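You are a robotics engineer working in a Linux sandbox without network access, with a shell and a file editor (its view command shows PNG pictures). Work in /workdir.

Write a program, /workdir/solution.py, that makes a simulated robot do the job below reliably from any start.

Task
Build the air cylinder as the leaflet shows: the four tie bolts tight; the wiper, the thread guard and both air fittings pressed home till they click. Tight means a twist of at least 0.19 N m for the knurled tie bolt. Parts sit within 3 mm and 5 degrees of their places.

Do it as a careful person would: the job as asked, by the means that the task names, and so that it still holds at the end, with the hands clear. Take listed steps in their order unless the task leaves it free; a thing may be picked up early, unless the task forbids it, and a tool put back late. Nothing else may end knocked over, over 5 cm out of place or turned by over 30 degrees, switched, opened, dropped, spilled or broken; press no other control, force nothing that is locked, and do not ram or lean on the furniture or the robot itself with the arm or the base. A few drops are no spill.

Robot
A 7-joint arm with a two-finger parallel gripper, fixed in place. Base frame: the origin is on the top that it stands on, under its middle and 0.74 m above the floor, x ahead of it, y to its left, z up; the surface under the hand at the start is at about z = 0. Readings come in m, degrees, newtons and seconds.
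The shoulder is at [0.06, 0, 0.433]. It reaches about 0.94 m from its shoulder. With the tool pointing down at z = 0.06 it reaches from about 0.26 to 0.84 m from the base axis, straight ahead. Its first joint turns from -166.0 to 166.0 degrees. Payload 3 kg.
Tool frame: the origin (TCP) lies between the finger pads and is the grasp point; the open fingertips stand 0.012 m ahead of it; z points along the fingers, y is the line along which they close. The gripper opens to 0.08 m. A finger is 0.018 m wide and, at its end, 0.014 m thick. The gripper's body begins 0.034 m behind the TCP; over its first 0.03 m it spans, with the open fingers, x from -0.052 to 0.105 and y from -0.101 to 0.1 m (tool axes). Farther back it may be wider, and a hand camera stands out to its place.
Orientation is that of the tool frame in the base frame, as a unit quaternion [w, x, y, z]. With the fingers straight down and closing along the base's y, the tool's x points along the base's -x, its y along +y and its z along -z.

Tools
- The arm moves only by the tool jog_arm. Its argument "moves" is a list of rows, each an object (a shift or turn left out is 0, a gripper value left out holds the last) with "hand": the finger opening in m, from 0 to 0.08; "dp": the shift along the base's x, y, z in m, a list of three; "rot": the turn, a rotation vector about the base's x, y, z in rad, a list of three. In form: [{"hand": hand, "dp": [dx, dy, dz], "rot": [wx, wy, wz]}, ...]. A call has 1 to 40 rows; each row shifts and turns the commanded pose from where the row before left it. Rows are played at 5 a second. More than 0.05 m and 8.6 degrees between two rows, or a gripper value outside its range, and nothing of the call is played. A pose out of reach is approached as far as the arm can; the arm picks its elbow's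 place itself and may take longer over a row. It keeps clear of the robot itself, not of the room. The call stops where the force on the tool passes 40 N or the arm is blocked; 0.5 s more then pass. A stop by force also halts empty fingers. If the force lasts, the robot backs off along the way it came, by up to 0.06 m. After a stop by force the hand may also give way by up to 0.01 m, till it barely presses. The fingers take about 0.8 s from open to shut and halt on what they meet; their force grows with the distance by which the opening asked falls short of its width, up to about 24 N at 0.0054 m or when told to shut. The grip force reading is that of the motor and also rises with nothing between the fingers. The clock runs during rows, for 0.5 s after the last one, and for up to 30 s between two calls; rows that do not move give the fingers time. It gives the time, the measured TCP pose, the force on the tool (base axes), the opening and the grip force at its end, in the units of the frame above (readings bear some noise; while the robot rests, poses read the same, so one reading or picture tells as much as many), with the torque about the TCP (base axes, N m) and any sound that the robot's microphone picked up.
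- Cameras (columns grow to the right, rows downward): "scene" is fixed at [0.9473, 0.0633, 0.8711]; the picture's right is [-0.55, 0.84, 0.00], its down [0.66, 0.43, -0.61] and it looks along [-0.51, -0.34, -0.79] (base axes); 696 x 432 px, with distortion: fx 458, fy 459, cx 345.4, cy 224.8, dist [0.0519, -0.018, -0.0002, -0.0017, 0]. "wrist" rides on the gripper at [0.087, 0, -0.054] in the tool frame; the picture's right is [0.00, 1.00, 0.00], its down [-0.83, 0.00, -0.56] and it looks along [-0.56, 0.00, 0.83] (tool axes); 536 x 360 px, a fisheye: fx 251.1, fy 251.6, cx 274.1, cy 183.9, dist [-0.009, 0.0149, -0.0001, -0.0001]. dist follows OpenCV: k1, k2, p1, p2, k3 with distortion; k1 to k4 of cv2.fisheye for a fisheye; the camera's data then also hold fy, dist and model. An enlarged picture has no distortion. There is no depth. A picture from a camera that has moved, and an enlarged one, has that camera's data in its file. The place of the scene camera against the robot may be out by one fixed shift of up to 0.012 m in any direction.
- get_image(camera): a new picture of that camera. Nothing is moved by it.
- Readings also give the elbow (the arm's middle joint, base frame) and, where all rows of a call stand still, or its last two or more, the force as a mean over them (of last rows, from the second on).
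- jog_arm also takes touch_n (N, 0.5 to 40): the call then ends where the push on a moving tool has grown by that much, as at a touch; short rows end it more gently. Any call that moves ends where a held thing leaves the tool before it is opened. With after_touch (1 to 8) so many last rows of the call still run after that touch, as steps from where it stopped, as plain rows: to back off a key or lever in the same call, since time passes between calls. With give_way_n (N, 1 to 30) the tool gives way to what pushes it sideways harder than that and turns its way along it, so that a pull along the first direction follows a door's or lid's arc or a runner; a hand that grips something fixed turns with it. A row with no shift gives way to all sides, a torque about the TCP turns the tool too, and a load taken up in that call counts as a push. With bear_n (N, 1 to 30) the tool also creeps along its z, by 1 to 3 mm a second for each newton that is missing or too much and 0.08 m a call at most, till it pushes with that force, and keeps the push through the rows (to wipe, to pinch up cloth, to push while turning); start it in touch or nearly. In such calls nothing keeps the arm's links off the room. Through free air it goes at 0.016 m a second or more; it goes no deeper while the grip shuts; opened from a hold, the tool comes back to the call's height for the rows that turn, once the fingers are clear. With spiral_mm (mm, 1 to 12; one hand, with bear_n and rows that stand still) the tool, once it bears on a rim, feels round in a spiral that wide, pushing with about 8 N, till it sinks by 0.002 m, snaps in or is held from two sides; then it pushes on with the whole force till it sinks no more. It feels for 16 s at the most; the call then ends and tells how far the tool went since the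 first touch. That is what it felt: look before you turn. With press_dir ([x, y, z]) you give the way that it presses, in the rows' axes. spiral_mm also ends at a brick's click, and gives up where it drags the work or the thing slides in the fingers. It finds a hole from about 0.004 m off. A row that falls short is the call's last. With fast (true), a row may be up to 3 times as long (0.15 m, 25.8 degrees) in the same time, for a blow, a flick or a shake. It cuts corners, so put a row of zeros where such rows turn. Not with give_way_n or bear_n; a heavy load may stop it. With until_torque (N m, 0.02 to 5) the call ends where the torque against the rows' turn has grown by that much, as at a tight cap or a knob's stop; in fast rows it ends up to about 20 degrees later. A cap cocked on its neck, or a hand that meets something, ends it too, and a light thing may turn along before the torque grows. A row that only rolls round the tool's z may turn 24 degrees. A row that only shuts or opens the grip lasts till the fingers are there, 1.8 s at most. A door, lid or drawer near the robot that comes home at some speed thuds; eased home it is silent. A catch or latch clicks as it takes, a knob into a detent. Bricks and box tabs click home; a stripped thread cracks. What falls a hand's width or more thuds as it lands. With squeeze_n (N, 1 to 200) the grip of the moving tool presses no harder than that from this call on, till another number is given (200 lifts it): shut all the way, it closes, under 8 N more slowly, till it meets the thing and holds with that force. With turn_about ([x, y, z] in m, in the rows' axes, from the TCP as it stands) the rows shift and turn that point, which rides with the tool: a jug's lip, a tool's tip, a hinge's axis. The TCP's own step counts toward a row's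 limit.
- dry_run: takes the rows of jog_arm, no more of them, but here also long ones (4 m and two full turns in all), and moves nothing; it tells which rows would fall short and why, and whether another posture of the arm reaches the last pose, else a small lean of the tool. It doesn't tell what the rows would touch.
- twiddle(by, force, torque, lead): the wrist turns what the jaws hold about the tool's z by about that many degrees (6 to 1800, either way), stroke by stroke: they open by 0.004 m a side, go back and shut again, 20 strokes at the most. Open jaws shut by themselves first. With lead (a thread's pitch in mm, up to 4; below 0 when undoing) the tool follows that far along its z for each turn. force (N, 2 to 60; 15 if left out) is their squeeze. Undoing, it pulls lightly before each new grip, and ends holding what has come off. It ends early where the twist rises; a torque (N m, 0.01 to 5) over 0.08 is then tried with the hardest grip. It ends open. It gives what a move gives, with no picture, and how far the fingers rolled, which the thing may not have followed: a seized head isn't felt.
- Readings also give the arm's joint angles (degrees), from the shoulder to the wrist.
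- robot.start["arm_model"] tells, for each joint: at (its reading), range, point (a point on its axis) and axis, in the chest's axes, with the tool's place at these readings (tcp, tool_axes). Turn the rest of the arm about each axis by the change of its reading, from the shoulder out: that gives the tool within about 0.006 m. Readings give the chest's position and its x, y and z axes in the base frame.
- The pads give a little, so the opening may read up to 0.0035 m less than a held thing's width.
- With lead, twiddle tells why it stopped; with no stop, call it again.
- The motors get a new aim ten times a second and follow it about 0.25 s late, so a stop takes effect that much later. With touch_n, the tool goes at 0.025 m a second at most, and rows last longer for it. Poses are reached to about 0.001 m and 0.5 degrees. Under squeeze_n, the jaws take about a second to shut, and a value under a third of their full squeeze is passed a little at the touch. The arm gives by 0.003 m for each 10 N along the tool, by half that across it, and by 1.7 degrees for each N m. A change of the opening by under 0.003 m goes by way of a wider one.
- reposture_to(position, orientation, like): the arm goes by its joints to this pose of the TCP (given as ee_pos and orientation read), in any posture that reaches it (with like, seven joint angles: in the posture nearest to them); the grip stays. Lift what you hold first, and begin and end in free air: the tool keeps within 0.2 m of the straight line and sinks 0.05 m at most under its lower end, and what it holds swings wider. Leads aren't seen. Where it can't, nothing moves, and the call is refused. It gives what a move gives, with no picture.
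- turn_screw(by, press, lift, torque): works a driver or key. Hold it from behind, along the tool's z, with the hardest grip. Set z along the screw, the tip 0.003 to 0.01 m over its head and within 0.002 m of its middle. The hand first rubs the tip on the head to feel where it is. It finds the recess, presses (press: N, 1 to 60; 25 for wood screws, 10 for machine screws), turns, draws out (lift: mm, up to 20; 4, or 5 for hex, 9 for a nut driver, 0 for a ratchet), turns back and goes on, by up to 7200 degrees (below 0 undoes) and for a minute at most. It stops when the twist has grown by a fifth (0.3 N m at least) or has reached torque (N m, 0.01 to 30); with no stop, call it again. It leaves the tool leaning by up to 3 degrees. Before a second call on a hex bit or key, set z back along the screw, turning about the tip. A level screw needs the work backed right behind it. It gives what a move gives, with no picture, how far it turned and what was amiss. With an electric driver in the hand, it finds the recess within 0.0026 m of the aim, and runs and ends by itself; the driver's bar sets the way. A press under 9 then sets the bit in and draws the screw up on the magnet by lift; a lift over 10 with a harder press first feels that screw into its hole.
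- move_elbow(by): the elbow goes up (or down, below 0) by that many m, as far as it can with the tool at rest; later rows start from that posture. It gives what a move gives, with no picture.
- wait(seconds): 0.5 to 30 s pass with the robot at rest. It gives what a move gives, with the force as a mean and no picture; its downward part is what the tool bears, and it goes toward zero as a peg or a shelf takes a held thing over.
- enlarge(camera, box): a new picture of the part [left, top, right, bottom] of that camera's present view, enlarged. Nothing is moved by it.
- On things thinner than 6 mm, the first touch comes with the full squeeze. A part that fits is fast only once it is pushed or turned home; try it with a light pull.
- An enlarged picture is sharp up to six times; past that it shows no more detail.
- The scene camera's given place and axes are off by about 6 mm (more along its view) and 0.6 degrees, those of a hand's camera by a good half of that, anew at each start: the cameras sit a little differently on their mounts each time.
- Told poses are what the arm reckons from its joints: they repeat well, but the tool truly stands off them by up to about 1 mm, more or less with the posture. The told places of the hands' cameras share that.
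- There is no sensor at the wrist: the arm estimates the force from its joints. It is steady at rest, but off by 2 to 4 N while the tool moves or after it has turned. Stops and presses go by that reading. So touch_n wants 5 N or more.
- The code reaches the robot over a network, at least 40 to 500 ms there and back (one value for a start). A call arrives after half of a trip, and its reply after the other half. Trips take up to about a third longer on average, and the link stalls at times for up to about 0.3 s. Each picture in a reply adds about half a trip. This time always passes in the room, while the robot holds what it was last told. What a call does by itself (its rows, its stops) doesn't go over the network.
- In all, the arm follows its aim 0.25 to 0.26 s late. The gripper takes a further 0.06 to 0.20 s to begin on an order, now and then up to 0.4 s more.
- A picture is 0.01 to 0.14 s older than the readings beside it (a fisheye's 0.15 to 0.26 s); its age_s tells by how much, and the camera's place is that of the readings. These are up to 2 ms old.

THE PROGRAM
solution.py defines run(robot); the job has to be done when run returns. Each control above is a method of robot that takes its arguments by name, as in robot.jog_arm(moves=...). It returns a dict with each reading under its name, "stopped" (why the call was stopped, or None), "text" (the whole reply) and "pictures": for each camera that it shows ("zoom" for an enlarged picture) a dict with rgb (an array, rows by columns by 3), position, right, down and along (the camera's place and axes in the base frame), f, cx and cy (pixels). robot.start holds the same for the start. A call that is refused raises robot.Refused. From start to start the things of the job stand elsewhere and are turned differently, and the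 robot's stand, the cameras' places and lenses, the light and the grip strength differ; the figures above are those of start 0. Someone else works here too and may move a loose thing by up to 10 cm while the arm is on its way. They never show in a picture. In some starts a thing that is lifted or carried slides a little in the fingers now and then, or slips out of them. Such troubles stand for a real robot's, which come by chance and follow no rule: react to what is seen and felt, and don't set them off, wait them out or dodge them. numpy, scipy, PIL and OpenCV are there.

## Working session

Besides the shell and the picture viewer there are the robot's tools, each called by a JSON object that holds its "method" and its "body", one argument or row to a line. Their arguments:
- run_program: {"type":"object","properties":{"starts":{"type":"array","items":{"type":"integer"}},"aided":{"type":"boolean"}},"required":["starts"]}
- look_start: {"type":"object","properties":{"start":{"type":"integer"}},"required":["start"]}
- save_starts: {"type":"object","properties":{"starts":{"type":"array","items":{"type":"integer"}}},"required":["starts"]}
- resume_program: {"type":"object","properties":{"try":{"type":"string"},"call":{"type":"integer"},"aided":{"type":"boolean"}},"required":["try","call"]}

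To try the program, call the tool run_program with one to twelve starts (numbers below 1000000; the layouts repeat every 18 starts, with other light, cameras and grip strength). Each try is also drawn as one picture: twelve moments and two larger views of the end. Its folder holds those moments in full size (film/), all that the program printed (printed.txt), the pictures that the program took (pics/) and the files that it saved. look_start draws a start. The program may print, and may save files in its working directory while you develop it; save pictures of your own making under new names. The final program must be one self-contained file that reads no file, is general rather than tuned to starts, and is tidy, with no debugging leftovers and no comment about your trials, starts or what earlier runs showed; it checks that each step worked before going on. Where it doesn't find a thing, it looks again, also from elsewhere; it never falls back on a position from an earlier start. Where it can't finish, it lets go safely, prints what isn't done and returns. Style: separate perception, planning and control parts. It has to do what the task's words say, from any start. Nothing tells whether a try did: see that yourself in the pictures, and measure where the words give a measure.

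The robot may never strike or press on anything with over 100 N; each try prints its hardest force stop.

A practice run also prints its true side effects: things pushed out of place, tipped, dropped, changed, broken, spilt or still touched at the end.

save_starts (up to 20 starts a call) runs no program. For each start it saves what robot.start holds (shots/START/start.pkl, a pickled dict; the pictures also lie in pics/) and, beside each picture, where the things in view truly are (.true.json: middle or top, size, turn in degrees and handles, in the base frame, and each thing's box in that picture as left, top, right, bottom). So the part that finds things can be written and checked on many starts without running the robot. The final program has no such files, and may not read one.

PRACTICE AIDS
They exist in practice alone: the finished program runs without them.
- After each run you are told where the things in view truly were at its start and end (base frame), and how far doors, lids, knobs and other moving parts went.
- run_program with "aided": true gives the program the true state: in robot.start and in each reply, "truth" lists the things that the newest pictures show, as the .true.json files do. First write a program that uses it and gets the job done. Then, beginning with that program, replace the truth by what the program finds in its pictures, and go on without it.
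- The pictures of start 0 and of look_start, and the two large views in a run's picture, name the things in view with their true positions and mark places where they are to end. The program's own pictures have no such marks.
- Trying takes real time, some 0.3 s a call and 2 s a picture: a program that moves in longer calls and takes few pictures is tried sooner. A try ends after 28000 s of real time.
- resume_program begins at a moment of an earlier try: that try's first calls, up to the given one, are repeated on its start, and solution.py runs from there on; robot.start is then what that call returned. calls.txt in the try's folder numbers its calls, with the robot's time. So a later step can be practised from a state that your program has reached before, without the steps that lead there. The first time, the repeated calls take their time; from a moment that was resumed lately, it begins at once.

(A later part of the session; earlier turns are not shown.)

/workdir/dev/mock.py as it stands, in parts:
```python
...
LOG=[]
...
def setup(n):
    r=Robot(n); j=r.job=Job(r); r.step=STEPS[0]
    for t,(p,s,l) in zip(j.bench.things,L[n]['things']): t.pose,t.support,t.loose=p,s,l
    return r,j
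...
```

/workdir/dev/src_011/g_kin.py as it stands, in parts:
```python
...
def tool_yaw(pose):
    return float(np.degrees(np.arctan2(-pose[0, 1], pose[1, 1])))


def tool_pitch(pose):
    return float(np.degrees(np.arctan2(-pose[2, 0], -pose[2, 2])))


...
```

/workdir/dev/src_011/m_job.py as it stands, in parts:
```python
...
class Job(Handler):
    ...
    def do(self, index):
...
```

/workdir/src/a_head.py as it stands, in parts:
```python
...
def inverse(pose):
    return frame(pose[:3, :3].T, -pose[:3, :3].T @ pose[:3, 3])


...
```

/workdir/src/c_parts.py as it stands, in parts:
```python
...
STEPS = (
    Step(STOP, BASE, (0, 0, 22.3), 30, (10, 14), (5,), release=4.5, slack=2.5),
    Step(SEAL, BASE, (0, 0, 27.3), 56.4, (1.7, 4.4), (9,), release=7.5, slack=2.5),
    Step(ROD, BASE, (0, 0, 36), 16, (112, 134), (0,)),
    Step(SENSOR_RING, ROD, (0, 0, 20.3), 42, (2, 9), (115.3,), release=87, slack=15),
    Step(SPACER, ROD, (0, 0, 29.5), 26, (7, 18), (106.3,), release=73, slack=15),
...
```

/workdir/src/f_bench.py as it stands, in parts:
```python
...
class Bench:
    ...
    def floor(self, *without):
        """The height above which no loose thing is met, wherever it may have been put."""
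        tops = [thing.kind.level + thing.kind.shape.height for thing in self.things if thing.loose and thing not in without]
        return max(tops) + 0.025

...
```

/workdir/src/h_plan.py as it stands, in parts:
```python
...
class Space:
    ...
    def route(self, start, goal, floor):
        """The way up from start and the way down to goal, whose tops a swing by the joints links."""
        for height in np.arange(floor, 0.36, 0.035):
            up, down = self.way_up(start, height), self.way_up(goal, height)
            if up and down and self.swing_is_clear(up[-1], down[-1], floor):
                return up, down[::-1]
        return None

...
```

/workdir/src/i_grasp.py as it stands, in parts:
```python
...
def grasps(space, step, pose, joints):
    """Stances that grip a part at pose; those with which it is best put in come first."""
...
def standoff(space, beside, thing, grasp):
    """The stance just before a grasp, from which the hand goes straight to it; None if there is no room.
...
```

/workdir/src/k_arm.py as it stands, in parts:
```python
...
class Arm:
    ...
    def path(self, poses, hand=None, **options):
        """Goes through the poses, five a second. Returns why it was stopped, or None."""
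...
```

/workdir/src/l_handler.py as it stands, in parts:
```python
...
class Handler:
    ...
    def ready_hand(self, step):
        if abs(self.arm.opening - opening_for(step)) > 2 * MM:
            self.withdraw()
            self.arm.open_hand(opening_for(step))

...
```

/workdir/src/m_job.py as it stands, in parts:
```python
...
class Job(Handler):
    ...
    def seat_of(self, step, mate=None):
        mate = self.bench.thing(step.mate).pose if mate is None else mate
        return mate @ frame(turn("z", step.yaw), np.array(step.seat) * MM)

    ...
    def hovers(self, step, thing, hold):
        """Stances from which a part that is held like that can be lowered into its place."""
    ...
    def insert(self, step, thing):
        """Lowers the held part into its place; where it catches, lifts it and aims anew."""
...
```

```bash
cd /workdir && cat src/l_handler.py src/m_job.py
```

```text
def favouring(items, test):
    """First the items that pass the test, then the others."""
    others = []
    for item in items:
        if test(item):
            yield item
        else:
            others.append(item)
    yield from others


def has_moved(before, after):
    return after is not None and (before is None or norm(after[:3, 3] - before[:3, 3]) > 0.012)


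class Handler:
    """Travelling, looking, gripping and letting go."""

    CLEAR_HEIGHT = 0.205

    def __init__(self, robot):
        self.arm, self.camera, self.bench = Arm(robot), Camera(robot), Bench()
        self.held, self.hold = None, None
        self.target, self.spoilt = self.arm.pose, []

    def space(self, *without):
        load = (self.held.kind.shape, self.hold) if self.held else None
        return Space(self.arm.kinematics, self.bench.bodies(self.held, *without), self.arm.opening, load)

    def is_unspoilt(self, stance):
        """Whether the stance differs from all those with which something has gone wrong."""
        return all(norm((stance.pose - pose)[:3, 3]) > 0.04 or angle_between(stance.pose, pose) > 22 for pose in self.spoilt)

    def set_out(self, space, stances, floor=None):
        """Goes to the top of the way down to the first stance that has a route; returns that way."""
        for stance in itertools.islice(favouring(stances, self.is_unspoilt), 20):
            route = space.route(self.arm.stance, stance, floor or self.bench.floor(self.held))
            if route:
                up, down = route
                self.follow(up)
                self.target = stance.pose
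                self.arm.swing(down[0])
                return down
        return None

    def follow(self, way):
        for stance in (way or ())[1:]:
            self.arm.move(stance.pose)
        return bool(way)

    def go_to(self, space, stances, floor=None):
        return self.follow(self.set_out(space, stances, floor))

    def withdraw(self):
        """Lifts the hand above all parts."""
        if not self.follow(self.space().way_up(self.arm.stance, self.CLEAR_HEIGHT)):
            self.arm.line(self.arm.aim @ frame(None, (0, 0, -0.04)), touch_n=10)

    def ready_hand(self, step):
        if abs(self.arm.opening - opening_for(step)) > 2 * MM:
            self.withdraw()
            self.arm.open_hand(opening_for(step))

    def look(self, point, radius):
        self.arm.rest()
        view = self.camera.take(self.arm.pose, self.arm.opening, point, radius)
        if self.held:
            self.held.pose = view.tool @ self.hold
        return view

    def visit(self, point, distance, floor=None, **options):
        space, floor = self.space(), floor or self.bench.floor()
        return self.go_to(space, space.viewpoints(self.camera.mount, point, distance, floor, self.arm.joints, **options), floor)

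    def find_base(self):
        """Looks down from where the hand is, and then round about."""
        above = at_height(self.arm.pose, 0.42)
        self.arm.line(above)
        bearing = self.arm.kinematics.bearing(above[:3, 3])
        for yaw, pitch in ((0, -15), (0, 10), (90, 10), (180, 10), (-90, 10)):
            stance = self.space().stance(tool_pose(above[:3, 3], bearing + yaw, pitch))
            if stance:
                self.arm.swing(stance)
                if self.bench.find_base(self.look(apply(stance.pose, (-0.07, 0, 0.4)), 0.32)):
                    return
        raise Setback("the base was not found")

    def calibrate(self):
        """Learns the camera's mount and the base's pose from views of the base from all sides."""
        base, sightings = self.bench.base, []
        bearing = self.arm.kinematics.bearing(base.middle)
        for yaw, distance in ((-90, 0.24), (0, 0.24), (90, 0.24), (180, 0.24), (135, 0.34), (-45, 0.34),
                              (45, 0.28), (150, 0.28), (-70, 0.28)):
            if self.visit(base.middle, distance, yaws=[bearing + yaw]):
                view = self.look(base.middle, 0.085)
                guesses = [slide(view, BASE.shape, raised(base.pose, z * MM), 0.018) for z in (-6, -2, 2, 6)]
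                fit = fit_base(view, max(guesses, key=lambda guess: guess.support).pose)
                if fit.support > 0.5:
                    sightings.append((view, fit.pose))
            if len(sightings) == 6:
                break
        if len(sightings) < 3:
            raise Setback("the base was not seen clearly enough to calibrate the camera")
        pose, spread = self.camera.calibrate(sightings)
        dbg('calibrated', len(sightings), spread / MM, pose[:3, 3] / MM, heading(pose))
        self.bench.set_base(pose)
        if spread > MM:
            raise Setback("the views of the base disagree")

    def find_leaflet(self):
        for yaw in (180, 160, 200):
            middle = self.bench.leaflet.middle
            if self.visit(middle, 0.42, 0.28, yaws=[heading(self.bench.base.pose) + yaw]):
                if self.bench.find_leaflet(self.look(middle, 0.35)):
                    return

    def overviews(self):
        """Yields wide views that cover the bench between them."""
        kinematics = self.arm.kinematics
        for x, y in ((-0.09, 0), (-0.09, 0.32), (0.16, 0.32), (0.16, 0), (0.16, -0.32), (-0.09, -0.32)):
            point = apply(self.bench.base.pose, (x, y, 0))
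            point += max(0.27 - kinematics.distance(point), 0) * turn("z", kinematics.bearing(point))[:, 0]
            if self.visit(point, 0.5, 0.25):
                yield self.look(point, 0.26)

    def views_round(self, point, distance, radius):
        """Yields views of a point from two sides."""
        yaws = np.arange(0, 360, 30)
        for _ in range(2):
            if self.visit(point, distance, yaws=yaws):
                yaws = tool_yaw(self.arm.aim) + np.arange(90, 271, 30)
                yield self.look(point, radius)

    def seek(self, thing):
        """Looks for a thing round where it last was, and then all over the bench."""
        nearby = self.views_round(thing.middle * (1, 1, 0), 0.36, 0.17) if thing.pose is not None else ()
        for view in itertools.chain(nearby, self.overviews()):
            self.bench.notice(view)
            for fit in self.bench.search_astray(view, thing)[:1] if thing.astray else ():
                self.pinpoint(thing, apply(fit.pose, thing.kind.shape.middle))
            if thing.support:
                return
        thing.astray = True
        raise Setback("it was not found")

    def pinpoint(self, thing, point):
        """Makes out from close by whether a thing that is astray lies near the point, and how."""
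        shape, others = thing.kind.shape, self.bench.bodies(thing)
        views = list(self.views_round(point, 0.24, shape.reach + 0.03))
        fits = [triangulate(pair, shape, fit.pose, others) for pair in itertools.permutations(views, 2)
                for fit in self.bench.search_astray(pair[0], thing)[:3]]
        best = max(fits, key=lambda fit: fit.evidence, default=Fit(None))
        dbg('pinpoint', point / MM, [(round(tilt(fit.pose)), round(float(fit.support), 2), round(fit.evidence)) for fit in fits])
        if best.support > FAIR_FIT:
            thing.pose, thing.support = best.pose, best.support

    def approach(self, step, thing, stances):
        """Brings the open hand close before the thing, ready for one of the stances that grip it,
        and looks whether anything has been moved. Returns the pose at which to grip."""
        space, beside = self.space(), self.space(thing)
        way = self.set_out(space, filter(None, (standoff(space, beside, thing, stance) for stance in stances)))
        if not way:
            thing.support = 0.0
            raise Setback("it is out of the hand's reach")
        before = [part.pose for part in self.bench.parts]
        self.bench.notice(self.look(thing.middle, 0.2))
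        if not thing.support or any(has_moved(pose, part.pose) for pose, part in zip(before, self.bench.parts)):
            raise Setback("something has been moved")
        self.follow(way)
        fit = self.bench.fit(self.look(thing.middle, thing.kind.shape.reach + 0.008), thing, thing.pose, 0.005)
        dbg('close look', fit.support, (fit.pose - thing.pose)[:3, 3] / MM, tilt(fit.pose), 'pitch', tool_pitch(self.arm.aim))
        if fit.support < 0.4:
            thing.support = 0.0
            self.spoilt.append(self.target)
            raise Setback("it is not where it was seen")
        aim = self.arm.aim
        planned, grasp = (grasp_pose(step, pose, tool_yaw(aim), tool_pitch(aim)) for pose in (thing.pose, fit.pose))
        thing.pose = fit.pose
        self.arm.move(shifted(grasp, 0.8 * (aim - planned)[:3, 3]))
        return grasp

    def grip(self, step, thing, grasp):
        """Grips the thing and lifts it free."""
        arm = self.arm
        thing.support = 0.0
        arm.move(grasp, touch_n=8)
        arm.shut_hand()
        if not -4.5 < arm.opening / MM - step.width < 1.5:
            arm.open_hand(opening_for(step))
            raise Setback("the fingers did not close on it")
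        hold = inverse(arm.pose) @ thing.pose
        hold[1, 3] -= apply(hold, (0, 0, np.mean(step.grip) * MM))[1]
        self.held, self.hold = thing, thing.kind.handier(hold)
        depth = BLOCK.shape.height - thing.kind.level if thing.kind.sunk else 0.0
        arm.move(raised(arm.aim, depth + 0.008), 0.06)
        if thing.astray:
            self.withdraw()
            self.measure_hold(swivel=96)

    def measure_hold(self, swivel=18):
        """Looks how the part sits between the fingers."""
        shape = self.held.kind.shape
        view = self.look(apply(self.arm.pose @ self.hold, shape.middle), shape.reach * (1 + swivel / 180))
        fit = fit_held(view, shape, self.hold, self.bench.bodies(self.held), swivel)
        pose = fit_thread(view, fit.pose) if self.held.kind is BOLT else fit.pose
        dbg('hold', fit.support, *([(inverse(view.tool) @ pose - self.hold)[:3, 3] / MM, pitch_of(inverse(view.tool) @ pose)] if pose is not None else ['NO THREAD']))
        if fit.support > 0.4 and pose is not None:
            self.hold, self.held.pose = inverse(view.tool) @ pose, pose

    def let_go(self):
        self.arm.open_hand(min(self.arm.opening + 0.007, 0.08))
        self.lose()

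    def lose(self):
        """Notes that the part has left the hand, and has yet to be seen again."""
        self.held.pose, self.held.support, self.held.astray = self.arm.pose @ self.hold, 0.0, True
        self.held = None

    def set_down(self):
        """Puts the held part down on a free patch of the table."""
        space = self.space()
        spot = free_spot(space, self.bench.base.pose, self.arm.pose[:3, 3])
        stances = set_downs(space, self.held.kind, self.hold, spot, self.arm.joints)
        if not self.go_to(space, filter(None, (space.stance(raised(low.pose, 0.015), low.joints) for low in stances))):
            raise Setback("there is no way to put it down")
        self.arm.lower(raised(self.arm.aim, -0.018), [0.003])
        dbg('set down', spot / MM, tilt(self.arm.pose @ self.hold))
        self.let_go()


# ======================================================================================
# The job
# ======================================================================================

class Job(Handler):
    """The steps of the leaflet, each checked and, where it went wrong, tried again."""

    ATTEMPTS = 12
    NUDGES = np.array([(0, 0, 0), (0, 0, 0), (1.2, 0, 0), (-1.2, 0, 0), (0, 1.2, 0), (0, -1.2, 0)]) * MM
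    TIGHT, TORQUE = 0.19, 0.25

    def seat_of(self, step, mate=None):
        mate = self.bench.thing(step.mate).pose if mate is None else mate
        return mate @ frame(turn("z", step.yaw), np.array(step.seat) * MM)

    def hover_of(self, step):
        """The height over its seat from which a part is lowered."""
        rod = self.bench.thing(ROD)
        if not rod.loose and step.seat[:2] == (0, 0):
            return rod.pose[2, 3] + ROD.shape.height + 0.014 - self.seat_of(step)[2, 3]
        return (step.gates[0] + step.headroom) * MM

    def hovers(self, step, thing, hold):
        """Stances from which a part that is held like that can be lowered into its place."""
        space = Space(self.arm.kinematics, self.bench.bodies(thing), step.width * MM + 0.006)
        lowest = (step.release + step.slack / 2) * MM
        for stance in placings(space, step.kind, raised(self.seat_of(step), lowest), hold, self.arm.joints):
            hover = space.stance(raised(stance.pose, self.hover_of(step) - lowest), stance.joints)
            if hover and space.hand_gap(hover.pose) > min(space.hand_gap(stance.pose) - 0.5 * MM, 0):
                yield hover

    def sight_seat(self, step):
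        """The seat as it appears from the arm's present posture."""
        mate = self.bench.thing(step.mate)
        view = self.look(mate.middle, mate.kind.shape.reach)
        freedom = freedom_of((0.001, 0.001, 0.0005), (0, 0, 0.5 if mate.kind.symmetry else 0))
        fit = refine([view], mate.kind.shape, mate.pose, freedom, self.bench.bodies(mate), windows=(4, 3, 2, 1.5, 1))
        dbg('mate', fit.support, fit.share, (fit.pose - mate.pose)[:3, 3] / MM, wrap(heading(fit.pose) - heading(mate.pose)))
        return self.seat_of(step, fit.pose if fit.support > FAIR_FIT else None)

    def fetch(self, step, thing):
        """Picks the part up, if possible so that it can be put in without a new grip."""
        if not thing.support:
            self.seek(thing)
        self.ready_hand(step)
        verdicts = {}

        def suits(stance):
            hold = step.kind.handier(inverse(stance.pose) @ thing.pose)
            key = round(pitch_of(hold)), round(tool_yaw(stance.pose)) * bool(step.kind.symmetry)
            if key not in verdicts:
                verdicts[key] = any(self.hovers(step, thing, hold))
            return verdicts[key]

        stances = favouring(grasps(self.space(thing), step, thing.pose, self.arm.joints), suits)
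        self.grip(step, thing, self.approach(step, thing, stances))

    def insert(self, step, thing):
        """Lowers the held part into its place; where it catches, lifts it and aims anew."""
        arm, hover = self.arm, self.hover_of(step)
        for nudge in self.NUDGES:
            self.measure_hold()
            seat = self.sight_seat(step)
            if not thing.kind.symmetry:
                seat = frame(aligning(thing.pose[:3, 2], UP) @ thing.pose[:3, :3], seat[:3, 3])
            goal = shifted(seat @ inverse(self.hold), turn("z", tool_yaw(arm.aim)) @ nudge)
            arm.move(raised(goal, hover - 0.004), 0.05)
            if self.sink(step, goal):
                return
            dbg('CAUGHT')
            arm.move(raised(goal, hover), 0.04)
        raise Hindered("it did not go in")

    def sink(self, step, goal):
        """Lowers the hand toward goal. Tells whether the part got deep enough and, if it should, clicked."""
        arm, clicks, bottom = self.arm, self.arm.clicks, (step.release or -4) * MM

        def is_deep():
            dbg('down', (arm.pose - goal)[:3, 3] / MM)
            return (arm.pose - goal)[2, 3] < (step.gates[-1] - 3 if step.clicks else step.release + step.slack) * MM

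        for _ in range(len(step.gates) + 1):
            arm.lower(raised(goal, bottom), np.array([*step.gates, step.release]) * MM - bottom)
            if is_deep() or arm.press(0.008, 13):
                break
        if not is_deep():
            return False
        for force in (12, 20, 30) if step.clicks else ():
            arm.press(0.012, force)
            dbg('pressed', force, (arm.pose - goal)[:3, 3] / MM, arm.clicks - clicks)
            if arm.clicks > clicks:
                break
        return arm.clicks > clicks or not step.clicks

    def inspect(self, step, thing, proud=0.0, reach=0.005):
        """Looks for a part on the axis of its seat, within reach of standing that proud.
        Returns how far it does stand proud, or None if it is not seen there."""
        seat, shape, others = self.seat_of(step), thing.kind.shape, self.bench.bodies(thing)
        expected, top = raised(seat, proud), min(shape.height, 0.05)
        view = self.look(apply(expected, (*shape.middle[:2], shape.height - top / 2)), np.hypot(shape.radius, top / 2) + reach + 0.003)
        freedom = freedom_of((0.0002, 0.0002, 0.003), (0, 0, 1 if thing.kind.symmetry else 0))
        guess = slide(view, shape, expected, reach, np.array([UP, view.tool[:3, 1] * MM / reach]), others)
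        fit = refine([view], shape, guess.pose, freedom, others, prior=expected)
        dbg('seated', fit.support, fit.share, (fit.pose - seat)[:3, 3] / MM, fit.pose[2, 3] / MM, wrap(heading(fit.pose) - heading(seat)))
        if fit.support < (0.3 if thing.kind is BOLT else 0.4):
            return None
        thing.pose, thing.support = fit.pose, fit.support
        return (fit.pose - seat)[2, 3]

    def is_seated(self, step, thing):
        """Looks from where the hand is and, in doubt, from two more sides."""
        proud = self.inspect(step, thing)
        for yaws in (range(0, 180, 30), range(180, 360, 30)):
            if (proud is None or proud > 2.5 * MM) and self.visit(apply(self.seat_of(step), thing.kind.shape.middle), 0.2, yaws=yaws):
                proud = self.inspect(step, thing, 0.008, 0.012)
        return proud is not None and proud <= 2.5 * MM

    def tamp(self, step):
        """Pats a part that was dropped into the base's pocket with the fingertips, so that it falls flat."""
        arm, spot = self.arm, apply(self.bench.base.pose, (0, 0, BASE.shape.height + PAD[:, 2].max()))
        self.withdraw()
        arm.open_hand(2 * (step.kind.face[0] - 7) * MM)
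        yaw, space = tool_yaw(arm.aim), self.space(self.bench.thing(step.kind))
        for aside in (90, 0):
            poses = [(tool_pose(spot + 0.025 * UP, yaw + aside + half_turn), 0) for half_turn in (0, 180)]
            if self.go_to(space, best_stances(space, poses, arm.joints)):
                arm.lower(raised(arm.aim, -0.026), [0.001, 0.006])

    def fit_part(self, step, thing):
        """One attempt to bring a part into its place."""
        if not self.held:
            self.fetch(step, thing)
        if len(self.spoilt) % 3 == 2 or not self.go_to(self.space(), self.hovers(step, thing, self.hold)):
            self.set_down()
            raise Hindered("it needs a new grip")
        clicks = self.arm.clicks
        try:
            self.insert(step, thing)
            self.let_go()
        except Slipped:
            self.lose()
            self.arm.open_hand(0.02)
        if not self.is_seated(step, thing):
            if step.kind not in (STOP, SEAL):
                raise Setback("it does not sit in its place")
            self.tamp(step)
            if not self.is_seated(step, thing):
                raise Setback("it does not lie flat in its place")
        if step.clicks and self.arm.clicks == clicks:
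            raise Setback("it has not clicked")
        thing.pose, thing.loose = at_height(thing.pose, self.seat_of(step)[2, 3]), False

    def turn_bolt(self, step, bolt, upto):
        """Turns a bolt on till it has run upto mm down its thread, or till it is tight.
        Returns the twist at which it stopped, or 0."""
        arm, twist = self.arm, 0.0
        self.ready_hand(step)
        space, beside = self.space(), self.space(bolt)
        if not self.go_to(space, filter(None, (standoff(space, beside, bolt, at) for at in grasps(beside, step, bolt.pose, arm.joints)))):
            raise Setback("a bolt is out of the hand's reach")
        seat = self.sight_seat(step)
        left = (upto - bolt.run) / BOLT_PITCH * 360
        while not twist and left > 10:
            arm.move(grasp_pose(step, raised(seat, -BOLT_SINK * bolt.run * MM), tool_yaw(arm.aim), 0), touch_n=8)
            rolled, twist = arm.screw(min(left, 1800), self.TORQUE)
            left, bolt.run = left - max(rolled, 30), min(bolt.run + rolled / 360 * BOLT_PITCH, BOLT_TRAVEL)
            bolt.pose = raised(seat, -BOLT_SINK * bolt.run * MM)
            dbg('turned', rolled, bolt.run, twist)
        return twist

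    def tighten(self):
        """Brings two opposite bolts down together, so that the head stays level, then the other two;
        and since each bolt eases its neighbours, goes round once more."""
        bolts = [(step, thing) for step, thing in zip(STEPS, self.bench.parts) if step.kind is BOLT]
        for (step, bolt), short in zip(bolts, (0.3, 0.1)):
            self.turn_bolt(step, bolt, BOLT_TRAVEL - short)
        for step, bolt in bolts + bolts:
            self.persist("tightening a tie bolt", self.tighten_bolt, step, bolt)

    def tighten_bolt(self, step, bolt):
        if self.turn_bolt(step, bolt, BOLT_TRAVEL + 0.3) < self.TIGHT:
            raise Setback("it is not tight yet")

    def prepare(self):
        self.find_base()
        self.calibrate()
        self.find_leaflet()
        for view in self.overviews():
            self.bench.notice(view, 0.8)

    def persist(self, name, action, *arguments):
        """Repeats an action till it goes through without a setback."""
        self.spoilt = []
        for attempt in range(1, self.ATTEMPTS + 1):
            try:
                return action(*arguments)
            except Setback as setback:
                dbg('SETBACK', setback)
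                print(f"{name}: {setback}")
                if isinstance(setback, Hindered):
                    self.spoilt.append(self.target)
                if self.held and not self.arm.gripping:
                    self.lose()
                self.bench.settle()
                if attempt == self.ATTEMPTS:
                    raise

    def do(self, index):
        step, thing = STEPS[index], self.bench.parts[index]
        if step.kind is BUSH:
            self.tighten()
            dbg('=====', 'bush proper')
        self.persist(thing.kind.name, self.fit_part, step, thing)

    def run(self):
        self.persist("looking round", self.prepare)
        for index in range(len(STEPS)):
            self.do(index)
        self.withdraw()


def run(robot):
    Job(robot).run()
```

```bash
cd /workdir && cat dev/dbg.py dev/mock.py dev/mk.sh dev/res.py dev/lg.sh dev/sum.sh dev/show.py dev/ed.py dev/lib.py dev/by.py; ls runs
```

```text
# ---------------- development wrapper ----------------
import pickle as _pickle, traceback as _tb
_STD={'clock','ee_pos','orientation','contact_force','mean force','moment','opening','grip_force','joint angles','elbow',"joints allow a turn about the tool's z of",'chest position','chest axes'}
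_LOG=[]; _VIEWS={}; _N=[0]; _FITS=[]; _MISC={}
np.set_printoptions(suppress=True,linewidth=200,precision=2)
def dbg(*a): _LOG.append('    '+' '.join(str(x) for x in a))
class _Spy:
    def __init__(s,r): s._r=r; s.start=r.start; s.Refused=r.Refused
    def __getattr__(s,name):
        f=getattr(s._r,name)
        def call(**kw):
            _N[0]+=1
            try: r=f(**kw)
            except s.Refused as e:
                _LOG.append(f'{_N[0]} {name} REFUSED {e}'); raise
            o={k:v for k,v in kw.items() if k not in('moves','position','orientation','like','camera')}
            if 'moves' in kw:
                o['n']=len(kw['moves']); o['dp']=(sum(np.array(m.get('dp',[0,0,0.])) for m in kw['moves'])*1000).round(1).tolist()
                for m in kw['moves']:
                    if 'hand' in m: o['hand']=round(m['hand']*1000,1)
            line=f'{_N[0]} {name} '+' '.join(f'{k}={v}' for k,v in o.items())
            if 'ee_pos' in r:
                line+=f" -> t={r['clock']} p={(np.array(r['ee_pos'])*1000).round(1).tolist()} F={r['contact_force']} w={r['opening']*1000:.1f} g={r['grip_force']}"+(f" M={r['moment']} q7={r['joint angles'][6]}" if _MISC.get('M') else '')
                ex=[l for l in r['text'].splitlines() if l.split(':')[0] not in _STD and not l.startswith('truth')]
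                if r.get('stopped'): line+=f" STOPPED<{r['stopped']}>"
                if ex: line+=' | '+' | '.join(ex)
            if 'truth' in r: _MISC.setdefault('truth',{})[_N[0]]=r['truth']
            _LOG.append(line); return r
        return call
_take=Camera.take
def _t(s,*a,**k):
    v=_take(s,*a,**k); v.n=_N[0]; _VIEWS[v.n]=dict(tool=v.tool,mount=s.mount,opening=a[1]); _MISC['mount']=s.mount; return v
Camera.take=_t
_refine=refine
_NAMES={id(v.shape):k for k,v in list(globals().items()) if isinstance(v,Kind)}
def refine(views,shape,pose,*a,**k):
    f=_refine(views,shape,pose,*a,**k); _FITS.append((views[0].n,_NAMES.get(id(shape)),f.pose,f.support,f.share)); return f
_run=run
def run(robot):
    try: _run(_Spy(robot))
    except Exception: print(_tb.format_exc()[-1500:]); _LOG.append(_tb.format_exc())
    finally:
        open('log.txt','w').write('\n'.join(_LOG)+'\n'); _pickle.dump(dict(views=_VIEWS,fits=_FITS,**_MISC),open('dbg.pkl','wb'))
def _snap(j):
    return dict(n=_N[0],things=[(t.pose,t.support,t.loose) for t in j.bench.things],more=[(t.astray,t.run) for t in j.bench.things],colour=j.bench.table_colour,
                camera={k:v for k,v in j.camera.__dict__.items() if k!='robot'},kin=dict(j.arm.kinematics.__dict__),
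                arm={k:v for k,v in j.arm.__dict__.items() if k not in('robot','kinematics','reply')})
def _restore(robot,S):
    j=Job.__new__(Job); j.bench=Bench(); j.held=j.hold=None
    for t,(p,s,l) in zip(j.bench.things,S['things']): t.pose,t.support,t.loose=p,s,l
    j.bench.table_colour=S['colour']; j.spoilt=[]; j.target=np.eye(4)
    for t,m in zip(j.bench.things,S.get('more',())): t.astray,t.run=m
    j.camera=Camera.__new__(Camera); j.camera.__dict__.update(S['camera'],robot=robot)
    j.arm=Arm.__new__(Arm); j.arm.__dict__.update(S['arm'],robot=robot,kinematics=Kinematics.__new__(Kinematics)); j.arm.kinematics.__dict__.update(S['kin'])
    _N[0]=S['n']; return j
_do=Job.do
def _d(j,i):
    dbg('=====',STEPS[i].kind.name,i); _MISC.setdefault('snap',{})[i]=_pickle.dumps(_snap(j)); _do(j,i)
Job.do=_d
# kinematic mock: runs the job's logic and planner on the saved layouts, with perception stubbed
import sys; sys.path.insert(0,'/workdir/dev')
from lib import *
import lib
L=pickle.load(open('/workdir/dev/snaps.pkl','rb'))
LOG=[]
lib.dbg=lambda *a: LOG.append(a)
class Robot:
    class Refused(Exception): pass
    def __init__(s,n):
        s.start=pickle.load(open(f'/workdir/shots/{n}/start.pkl','rb')); s.k=Kinematics(s.start); s.p=tool_of(s.start); s.q=np.array(s.start['joint angles']); s.w=.08; s.n=0
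    def rep(s,st=None,text='',**k):
        s.n+=1
        return dict(ee_pos=s.p[:3,3].copy(),orientation=np.roll(Rotation.from_matrix(s.p[:3,:3]).as_quat(),1),opening=s.w,stopped=st,text=text,contact_force=[0,0,0],**{'joint angles':s.q,'mean force':[0,0,0]},**k)
    def wait(s,seconds): return s.rep()
    def reposture_to(s,position,orientation,like):
        s.p=tool_of(dict(ee_pos=position,orientation=orientation)); s.q=np.array(like); return s.rep()
    def twiddle(s,by,torque,lead): s.w=.0377; s.step=STEPS[12]; return s.rep('the twist at the wrist rose to the torque asked for',**{'fingers rolled':10.})
    def jog_arm(s,moves,**o):
        assert len(moves)<=40; st=None; j=s.job
        for m in moves:
            assert norm(m.get('dp',0))<=.05 and norm(m.get('rot',0))<.15,m
            s.p=nudged(s.p,np.r_[m.get('dp',[0,0,0]),m.get('rot',[0,0,0])])
            if 'hand' in m: s.w=m['hand'] or s.step.width*MM
        text=''
        if j.held and 'touch_n' in o:
            d=(s.p@j.hold-j.seat_of(s.step))[:3,3]
            if norm(d[:2])<.01 and d[2]<0: s.p=raised(s.p,-d[2]); st="touch on the row's line"; text='heard: click'*s.step.clicks
        q=s.k.solve(s.p,s.q,0,0)
        if q is None: print('UNREACHABLE',s.step.kind.name,s.p[:3,3])
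        else: s.q=q
        return s.rep(st,text)
class V:
    def __init__(s,tool): s.tool=tool
Camera.take=lambda s,tool,*a: V(tool)
Bench.notice=lambda *a,**k: None
Bench.fit=lambda s,v,t,p,r=0: Fit(p,.8,1)
lib.refine=lambda v,s,p,*a,**k: Fit(p,.8,1)
lib.slide=lambda v,s,p,*a,**k: Fit(p,.8,1)
lib.fit_held=lambda v,s,h,*a,**k: Fit(v.tool@h,.8,1)
lib.fit_thread=lambda v,p: p
def _seek(j,t):
    if t.astray:
        sh=t.kind.shape; rest=min(sh.rests,key=lambda r:abs(tilt(r)-tilt(t.pose)))
        t.pose=frame(turn('z',heading(t.pose) if t.kind.symmetry else np.degrees(np.arctan2(t.pose[1,2],t.pose[0,2]))),t.middle*(1,1,0))@rest
    t.support=.8
Handler.seek=_seek
def setup(n):
    r=Robot(n); j=r.job=Job(r); r.step=STEPS[0]
    for t,(p,s,l) in zip(j.bench.things,L[n]['things']): t.pose,t.support,t.loose=p,s,l
    return r,j
if __name__=='__main__':
  for n in map(int,sys.argv[1:]):
    r,j=setup(n); t0=time.time(); out=[]
    for i,st in enumerate(STEPS):
        r.step=st; LOG.clear()
        try: j.do(i)
        except Setback as e: print('  FAIL',st.kind.name,e); j.held=None; j.arm.gripping=False; j.bench.parts[i].pose=j.seat_of(st); j.bench.parts[i].loose=False
        out.append('/'.join(str(round(a[-1])) for a in LOG if a[0]=='close look'))
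    print(n,' '.join(out),'calls',r.n,'cpu %.0f'%(time.time()-t0),flush=True)
#!/bin/sh
cd /workdir && cat src/*.py "$@" dev/dbg.py > solution.py && python3 -B -c "import solution" && echo built
# res.py RUN index [last] [extra.py]: builds a solution.py that resumes at that step; prints the call number
import sys,pickle,subprocess,base64
run,i=sys.argv[1],int(sys.argv[2]); last=int(sys.argv[3]) if len(sys.argv)>3 else 16
S=pickle.load(open(f'/workdir/runs/{run}/dbg.pkl','rb'))['snap'][i]
subprocess.run(['/workdir/dev/mk.sh'])
open('/workdir/solution.py','a').write(f'''
import base64 as _b64
_S=_pickle.loads(_b64.b64decode({base64.b64encode(S)!r}))
def _run(robot):
    j=_restore(robot,_S)
    for i in range({i},{last}+1): j.do(i)
'''+''.join(open(f).read() for f in sys.argv[4:]))
print('call',pickle.loads(S)['n'])
#!/bin/sh
# usage: lg.sh run from to
sed -n "/===== $2/,/===== $3/p" /workdir/runs/$1/log.txt | grep -v -e ' enlarge ' -e ' wait ' | sed -e 's/; the commanded pose[^|]*//g; s/stopped in row [0-9]*: the force on the tool changed by as much as was asked/TOUCH/g; s/ (the readings are from after the stop)//g; s/jog_arm/jog/; s/reposture_to /swing/; s/, /,/g; s/\(\.[0-9][0-9]\)[0-9]\+/\1/g; s/ STOPPED<[^>]*>/ !/; s/ t=[0-9.]*//; s/ g=[-0-9.]*//' | cut -c1-${4:-260}
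#!/bin/sh
grep -v '^[0-9]' /workdir/runs/$1/log.txt | sed 's/\(\.[0-9][0-9]\)[0-9]\+/\1/g; s/  */ /g; s/\[ /[/g; s/ \]/]/g' | sed -n "/${2:-.}/,/${3:-zzz}/p" | tr '\n' ';' | sed 's/=====/\n/g'; echo
import sys; sys.path.insert(0,'/workdir/dev')
from lib import *
# show.py cols scale run:n,n,n run:n ...   (n- = no overlay)
ims=[]
for a in sys.argv[3:]:
    run,ns=a.split(':'); D,view=load(run)
    for t in ns.split(','):
        n=min(k for k in D['views'] if k>=int(t.rstrip('-'))); best={}
        for m,name,pose,sup,sh in D['fits']:
            if m==n and name and sup>=best.get(name,(0,))[0]: best[name]=(sup,pose)
        items=[] if t.endswith('-') else [(globals()[k].shape,p) for k,(s,p) in best.items()]
        ims.append(label(overlay(view(n),items,float(sys.argv[2])),f"{n} "+' '.join(f'{k[:5]}{s:.2f}' for k,(s,p) in best.items())))
mont(ims,'/workdir/pics/a.png',int(sys.argv[1]),1)
def sub(f,a,b):
    f='/workdir/src/'+f if not f.startswith('/') else f
    s=open(f).read(); assert s.count(a)==1,(f,a,s.count(a)); open(f,'w').write(s.replace(a,b))
def between(f,a,b,new):
    f='/workdir/src/'+f if not f.startswith('/') else f
    s=open(f).read(); assert s.count(a)==1,(f,a,s.count(a)); i=s.index(a); k=s.index(b,i+1) if b else len(s); open(f,'w').write(s[:i]+new+s[k:])
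import sys,glob,pickle,json,time
sys.path.insert(0,'/workdir/dev')
from mont import mont
import base as B
for f in sorted(glob.glob('/workdir/src/*.py')): exec(compile(open(f).read(),f,'exec'))
np.set_printoptions(suppress=True,linewidth=200,precision=4)
def told(p):
    U,_,V=np.linalg.svd(np.array([p['right'],p['down'],p['along']],float).T)
    return frame(U@V,p['position'])
def overlay(view,items,scale=2,flip=True):
    im=(255*(np.clip(view.rgb[...,::-1],0,255)/255.)**.75).astype(np.uint8)
    im=cv2.resize(im,None,fx=scale,fy=scale,interpolation=cv2.INTER_CUBIC)
    for it in items:
        shape,pose=it[:2]
        t=Trace(view,shape,pose,it[2] if len(it)>2 else (),100)
        if not len(t.points): continue
        _,px,_=t.lay_out(pose)
        for (u,v),w in zip((px+.5)*scale-.5,t.weights):
            cv2.circle(im,(int(round(u)),int(round(v))),1,(0,0,255) if w>.5 else (0,255,255),-1)
    return np.ascontiguousarray(im[::-1,::-1]) if flip else im
def loadpic(path):
    p=json.load(open(path[:-4]+'.json')); p['rgb']=cv2.imread(path)[...,::-1]; return p
def tune(mk,P,obs,freedom,steps=(.4,.2,.1),keys=None,rounds=1,pivot=(0,0,0)):
    """obs: list of [view,pose]; coordinate scan of the dims"""
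    def score(S):
        tot=w=0
        for v,p in obs:
            t=Trace(v,S,p,(),150)
            if len(t.points)<5: continue
            tot+=t.match(p,1.0)[3]@t.weights; w+=t.weights.sum()
        return tot/w
    P=dict(P)
    for st in steps:
        for k in (keys or P):
            c=[P[k]+st*i for i in range(-3,4)]; sc=[]
            for x in c:
                try: sc.append(score(mk({**P,k:x})))
                except Exception as e: sc.append(0)
            P[k]=round(c[int(np.argmax(sc))],2)
        S=mk(P)
        for o in obs: o[1]=refine([o[0]],S,o[1],freedom,pivot=pivot).pose
        print(st,round(score(S),3),P,flush=True)
    return P
def load(run):
    D=pickle.load(open(f'/workdir/runs/{run}/dbg.pkl','rb'))
    import os
    files=sorted(glob.glob(f'/workdir/runs/{run}/pics/*_zoom.png'),key=lambda f:int(os.path.basename(f).split('_')[0])); files=dict(zip(D['views'],files))
    def view(n):
        d=D['views'][n]; v=View(loadpic(files[n]),d['tool'],d['mount'],fingers_of(d['tool'],d['opening'])); v.n=n; return v
    return D,view
def label(im,t): cv2.putText(im,str(t),(4,20),0,.6,(0,0,0),4); cv2.putText(im,str(t),(4,20),0,.6,(255,255,255),1); return im
KINDS={'barrel seal':SEAL,'yellow end stop':STOP,'cylinder barrel':BARREL,'piston rod':ROD,'sensor ring':SENSOR_RING,'stroke spacer':SPACER,'bumper ring':BUMPER,'cylinder head':HEAD,'bronze rod bush':BUSH,'knurled tie bolt':BOLT,'rod wiper':WIPER,'red thread guard':GUARD,'green air fitting':GREEN_FITTING,'yellow air fitting':YELLOW_FITTING}
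def truth_of(D):
    T={}
    for n,l in D['truth'].items():
        for t in (l['things'] if isinstance(l,dict) else l): T[(t['name'],tuple(t['centre']))]=t
    return list(T.values())
def tpose(t):
    p=frame(turn('z',t['yaw']),(*t['centre'][:2],t['foot_top_z'][0]))
    return p@frame(None,(-.018,0,0)) if 'head' in t['name'] else p
import pickle,sys,re
run=sys.argv[1]
D=pickle.load(open(f'runs/{run}/dbg.pkl','rb')); ev=[]
for l in open(f'runs/{run}/log.txt'):
    if ' twiddle ' in l: ev.append((int(l.split()[0]),re.sub(r'(\.\d)\d+',r'\1',re.sub(r' torque.*?t=| F=.*?g=[\d.]*|\| stopped.*| at the wrist| to the torque asked for','  ',l.strip()))))
last={}
for n,T in D['truth'].items():
    for t in T:
        if 'tie bolt' in t['name'] and t['centre'][2]>.09 and t['centre'][2]<.11:
            k=tuple(round(c/.02) for c in t['centre'][:2]); v=(t['yaw'],t['centre'][2])
            if last.get(k)!=v: ev.append((n+.5,f'      {t["centre"]} {t["yaw"]}')); last[k]=v
for n,l in sorted(ev): print(l,end='\n' if n%1 else '')
002_start1
003_start0
004_start1
005_start0
006_start0
006_start18
006_start36
007_start0
007_start18
007_start36
007_start54
008_start1
008_start4
008_start5
008_start8
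009_start0
009_start3
010_start2
011_start0
011_start1
011_start10
011_start11
011_start13
011_start14
011_start15
011_start17
011_start2
011_start4
011_start6
011_start7
012_start12
012_start16
012_start3
012_start4
012_start5
012_start8
012_start9
013_start4
014_start4
```

```bash
cd /workdir && cat > dev/mock2.py <<'E'
import sys; sys.path.insert(0,'/workdir/dev')
from mock import *
for n in map(int,sys.argv[1:]):
    r,j=setup(n); t0=time.time()
    for i,st in enumerate(STEPS):
        r.step=st; LOG.clear(); t1=time.time()
        try: j.do(i)
        except Setback as e: print('  FAIL',st.kind.name,e); j.held=None; j.arm.gripping=False; j.bench.parts[i].pose=j.seat_of(st); j.bench.parts[i].loose=False
        print(n,i,st.kind.name,'/'.join(str(round(a[-1])) for a in LOG if a[0]=='close look'),'%.1f'%(time.time()-t1),flush=True)
E
(OMP_NUM_THREADS=1 timeout 200 python3 -u dev/mock2.py 2 > /tmp/m2.txt 2>&1 &) ; OMP_NUM_THREADS=1 timeout 200 python3 -u dev/mock2.py 10 > /tmp/m10.txt 2>&1; cat /tmp/m2.txt /tmp/m10.txt
```

```text
2 0 yellow end stop 0 0.8
2 1 barrel seal 0 0.9
2 2 piston rod 0 0.5
2 3 sensor ring 0 1.5
2 4 stroke spacer 10 1.6
2 5 bumper ring 0 0.8
2 6 cylinder barrel -52 0.9
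2 7 cylinder head 25 2.6
2 8 tie bolt 0 0.7
2 9 tie bolt 0 0.7
2 10 tie bolt 10 3.0
2 11 tie bolt 0 0.8
2 12 bronze rod bush 0 6.1
rod wiper: there is no way to put it down
rod wiper: there is no way to put it down
rod wiper: there is no way to put it down
10 0 yellow end stop 0 0.8
10 1 barrel seal 0 0.9
10 2 piston rod 0 0.5
10 3 sensor ring 18 1.5
10 4 stroke spacer 0 0.7
10 5 bumper ring 0 0.7
10 6 cylinder barrel -52 0.9
10 7 cylinder head 0 0.7
10 8 tie bolt 0 0.7
10 9 tie bolt 0 0.7
10 10 tie bolt 0 0.6
10 11 tie bolt 0 0.7
bronze rod bush: there is no way to put it down
bronze rod bush: there is no way to put it down
```

```bash
cd /workdir && cat > dev/q1.py <<'E'
import sys; sys.path.insert(0,'/workdir/dev')
from mock import *
n,k=int(sys.argv[1]),int(sys.argv[2])
r,j=setup(n)
for i in range(k):
    st=STEPS[i]; j.bench.parts[i].pose=j.seat_of(st); j.bench.parts[i].loose=False
st=STEPS[k]; th=j.bench.parts[k]; r.step=st
print('thing',th.pose[:3,3],'base',j.bench.base.pose[:3,3],'floor',j.bench.floor(th))
j.ready_hand(st)
t=time.time(); G=list(grasps(j.space(th),st,th.pose,j.arm.joints)); print(len(G),time.time()-t,[(round(tool_yaw(g.pose)),round(tool_pitch(g.pose))) for g in G][:60])
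space,beside=j.space(),j.space(th)
for g in G[:30]:
    t=time.time(); so=standoff(space,beside,th,g); hold=inverse(g.pose)@th.pose
    H=list(itertools.islice(j.hovers(st,th,hold),50))
    print(round(tool_yaw(g.pose)),round(tool_pitch(g.pose)),g.joints.round(),'so',bool(so),'hov',len(H),'route',so and bool(space.route(j.arm.stance,so,j.bench.floor())),'%.1f'%(time.time()-t))
E
(OMP_NUM_THREADS=1 timeout 200 python3 -u dev/q1.py 2 13 > /tmp/m2.txt 2>&1 &) ; OMP_NUM_THREADS=1 timeout 200 python3 -u dev/q1.py 10 12 > /tmp/m10.txt 2>&1; sleep 5; cat /tmp/m2.txt /tmp/m10.txt
```

```text
thing [ 0.2183 -0.1041  0.    ] base [0.2796 0.2802 0.    ] floor 0.086
51 1.1815154552459717 [(140, 18), (150, 18), (130, 18), (120, 18), (-50, -20), (-60, -20), (150, 25), (140, 25), (130, 25), (120, 25), (-50, -30), (-40, -30), (-30, -30), (-20, -30), (0, -30), (-10, -30), (-60, -30), (10, -30), (20, -30), (30, -30), (-30, -38), (-20, -38), (-10, -38), (0, -38), (10, -38), (20, -38), (-40, -38), (30, -38), (-50, -38), (-60, -38), (-70, -38), (-30, -43), (-20, -43), (-10, -43), (0, -43), (10, -43), (20, -43), (30, -43), (-40, -43), (-50, -43), (40, -43), (-60, -43), (-30, -48), (-20, -48), (-10, -48), (0, -48), (10, -48), (20, -48), (30, -48), (40, -48), (-80, -48)]
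140 18 [ -37.   40.    1.  166.   -2.   -8. -175.] so True hov 50 route False 2.5
150 18 [ -31.   40.   -1.  166.    1.   -8. -183.] so True hov 50 route False 2.5
130 18 [ -44.   40.    4.  167.   -4.   -9. -167.] so True hov 50 route True 2.5
120 18 [ -49.   41.    5.  167.   -6.  -10. -159.] so True hov 50 route True 2.6
-50 -20 [-45.  40.   4. 166.  -4.  -5.  13.] so True hov 50 route False 2.2
-60 -20 [-51.  40.   6. 166.  -6.  -7.  20.] so True hov 50 route False 2.2
150 25 [ -31.   38.   -1.  163.    0.    4. -182.] so True hov 50 route True 2.0
140 25 [ -39.   38.    2.  163.   -1.    4. -176.] so True hov 50 route True 2.0
130 25 [ -47.   38.    6.  163.   -2.    3. -169.] so True hov 50 route True 2.0
120 25 [ -55.   39.    9.  164.   -4.    2. -163.] so True hov 50 route True 2.0
-50 -30 [-48.  38.   7. 161.   1.  11.   8.] so True hov 48 route True 1.3
thing [ 0.1071 -0.1494  0.    ] base [0.5031 0.0358 0.    ] floor 0.086
17 0.8216745853424072 [(-70, -43), (-60, -43), (-80, -43), (-90, -43), (-100, -43), (-70, -48), (-80, -48), (-60, -48), (-90, -48), (-100, -48), (-70, -56), (-80, -56), (-90, -56), (-60, -56), (-100, -56), (-50, -56), (-110, -56)]
-70 -43 [-71.  36.  -1. 159.  -1.  28.  -0.] so True hov 50 route True 1.4
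-60 -43 [-63.  36.  -4. 159.  -5.  28.  -1.] so True hov 50 route True 1.4
-80 -43 [-78.  36.   2. 159.   3.  28.   1.] so True hov 50 route True 1.4
-90 -43 [-86.  36.   6. 159.   7.  28.   2.] so True hov 50 route True 1.5
-100 -43 [-95.  37.   9. 160.  10.  26.   4.] so True hov 50 route True 1.4
-70 -48 [-71.  38.  -1. 155.  -1.  35.  -0.] so True hov 5 route True 1.0
-80 -48 [-78.  38.   2. 155.   3.  35.   1.] so True hov 5 route True 0.9
-60 -48 [-63.  38.  -3. 155.  -5.  35.  -1.] so True hov 5 route True 1.0
-90 -48 [-85.  38.   5. 156.   8.  34.   1.] so True hov 5 route True 0.9
-100 -48 [-93.  38.   7. 156.  12.  33.   2.] so True hov 5 route True 1.0
-70 -56 [-71.  41.  -0. 149.  -1.  46.  -0.] so True hov 0 route True 1.0
-80 -56 [-78.  41.   1. 149.   3.  46.   0.] so True hov 0 route True 1.0
-90 -56 [-85.  41.   3. 150.   7.  45.   1.] so True hov 0 route True 1.0
-60 -56 [-64.  41.  -2. 149.  -5.  45.  -1.] so True hov 0 route True 1.1
-100 -56 [-92.  41.   5. 150.  12.  44.   1.] so True hov 0 route True 1.0
-50 -56 [-57.  41.  -4. 150.  -9.  44.  -1.] so True hov 0 route True 1.1
-110 -56 [-100.   42.    8.  152.   16.   42.    2.] so True hov 0 route True 1.0
```

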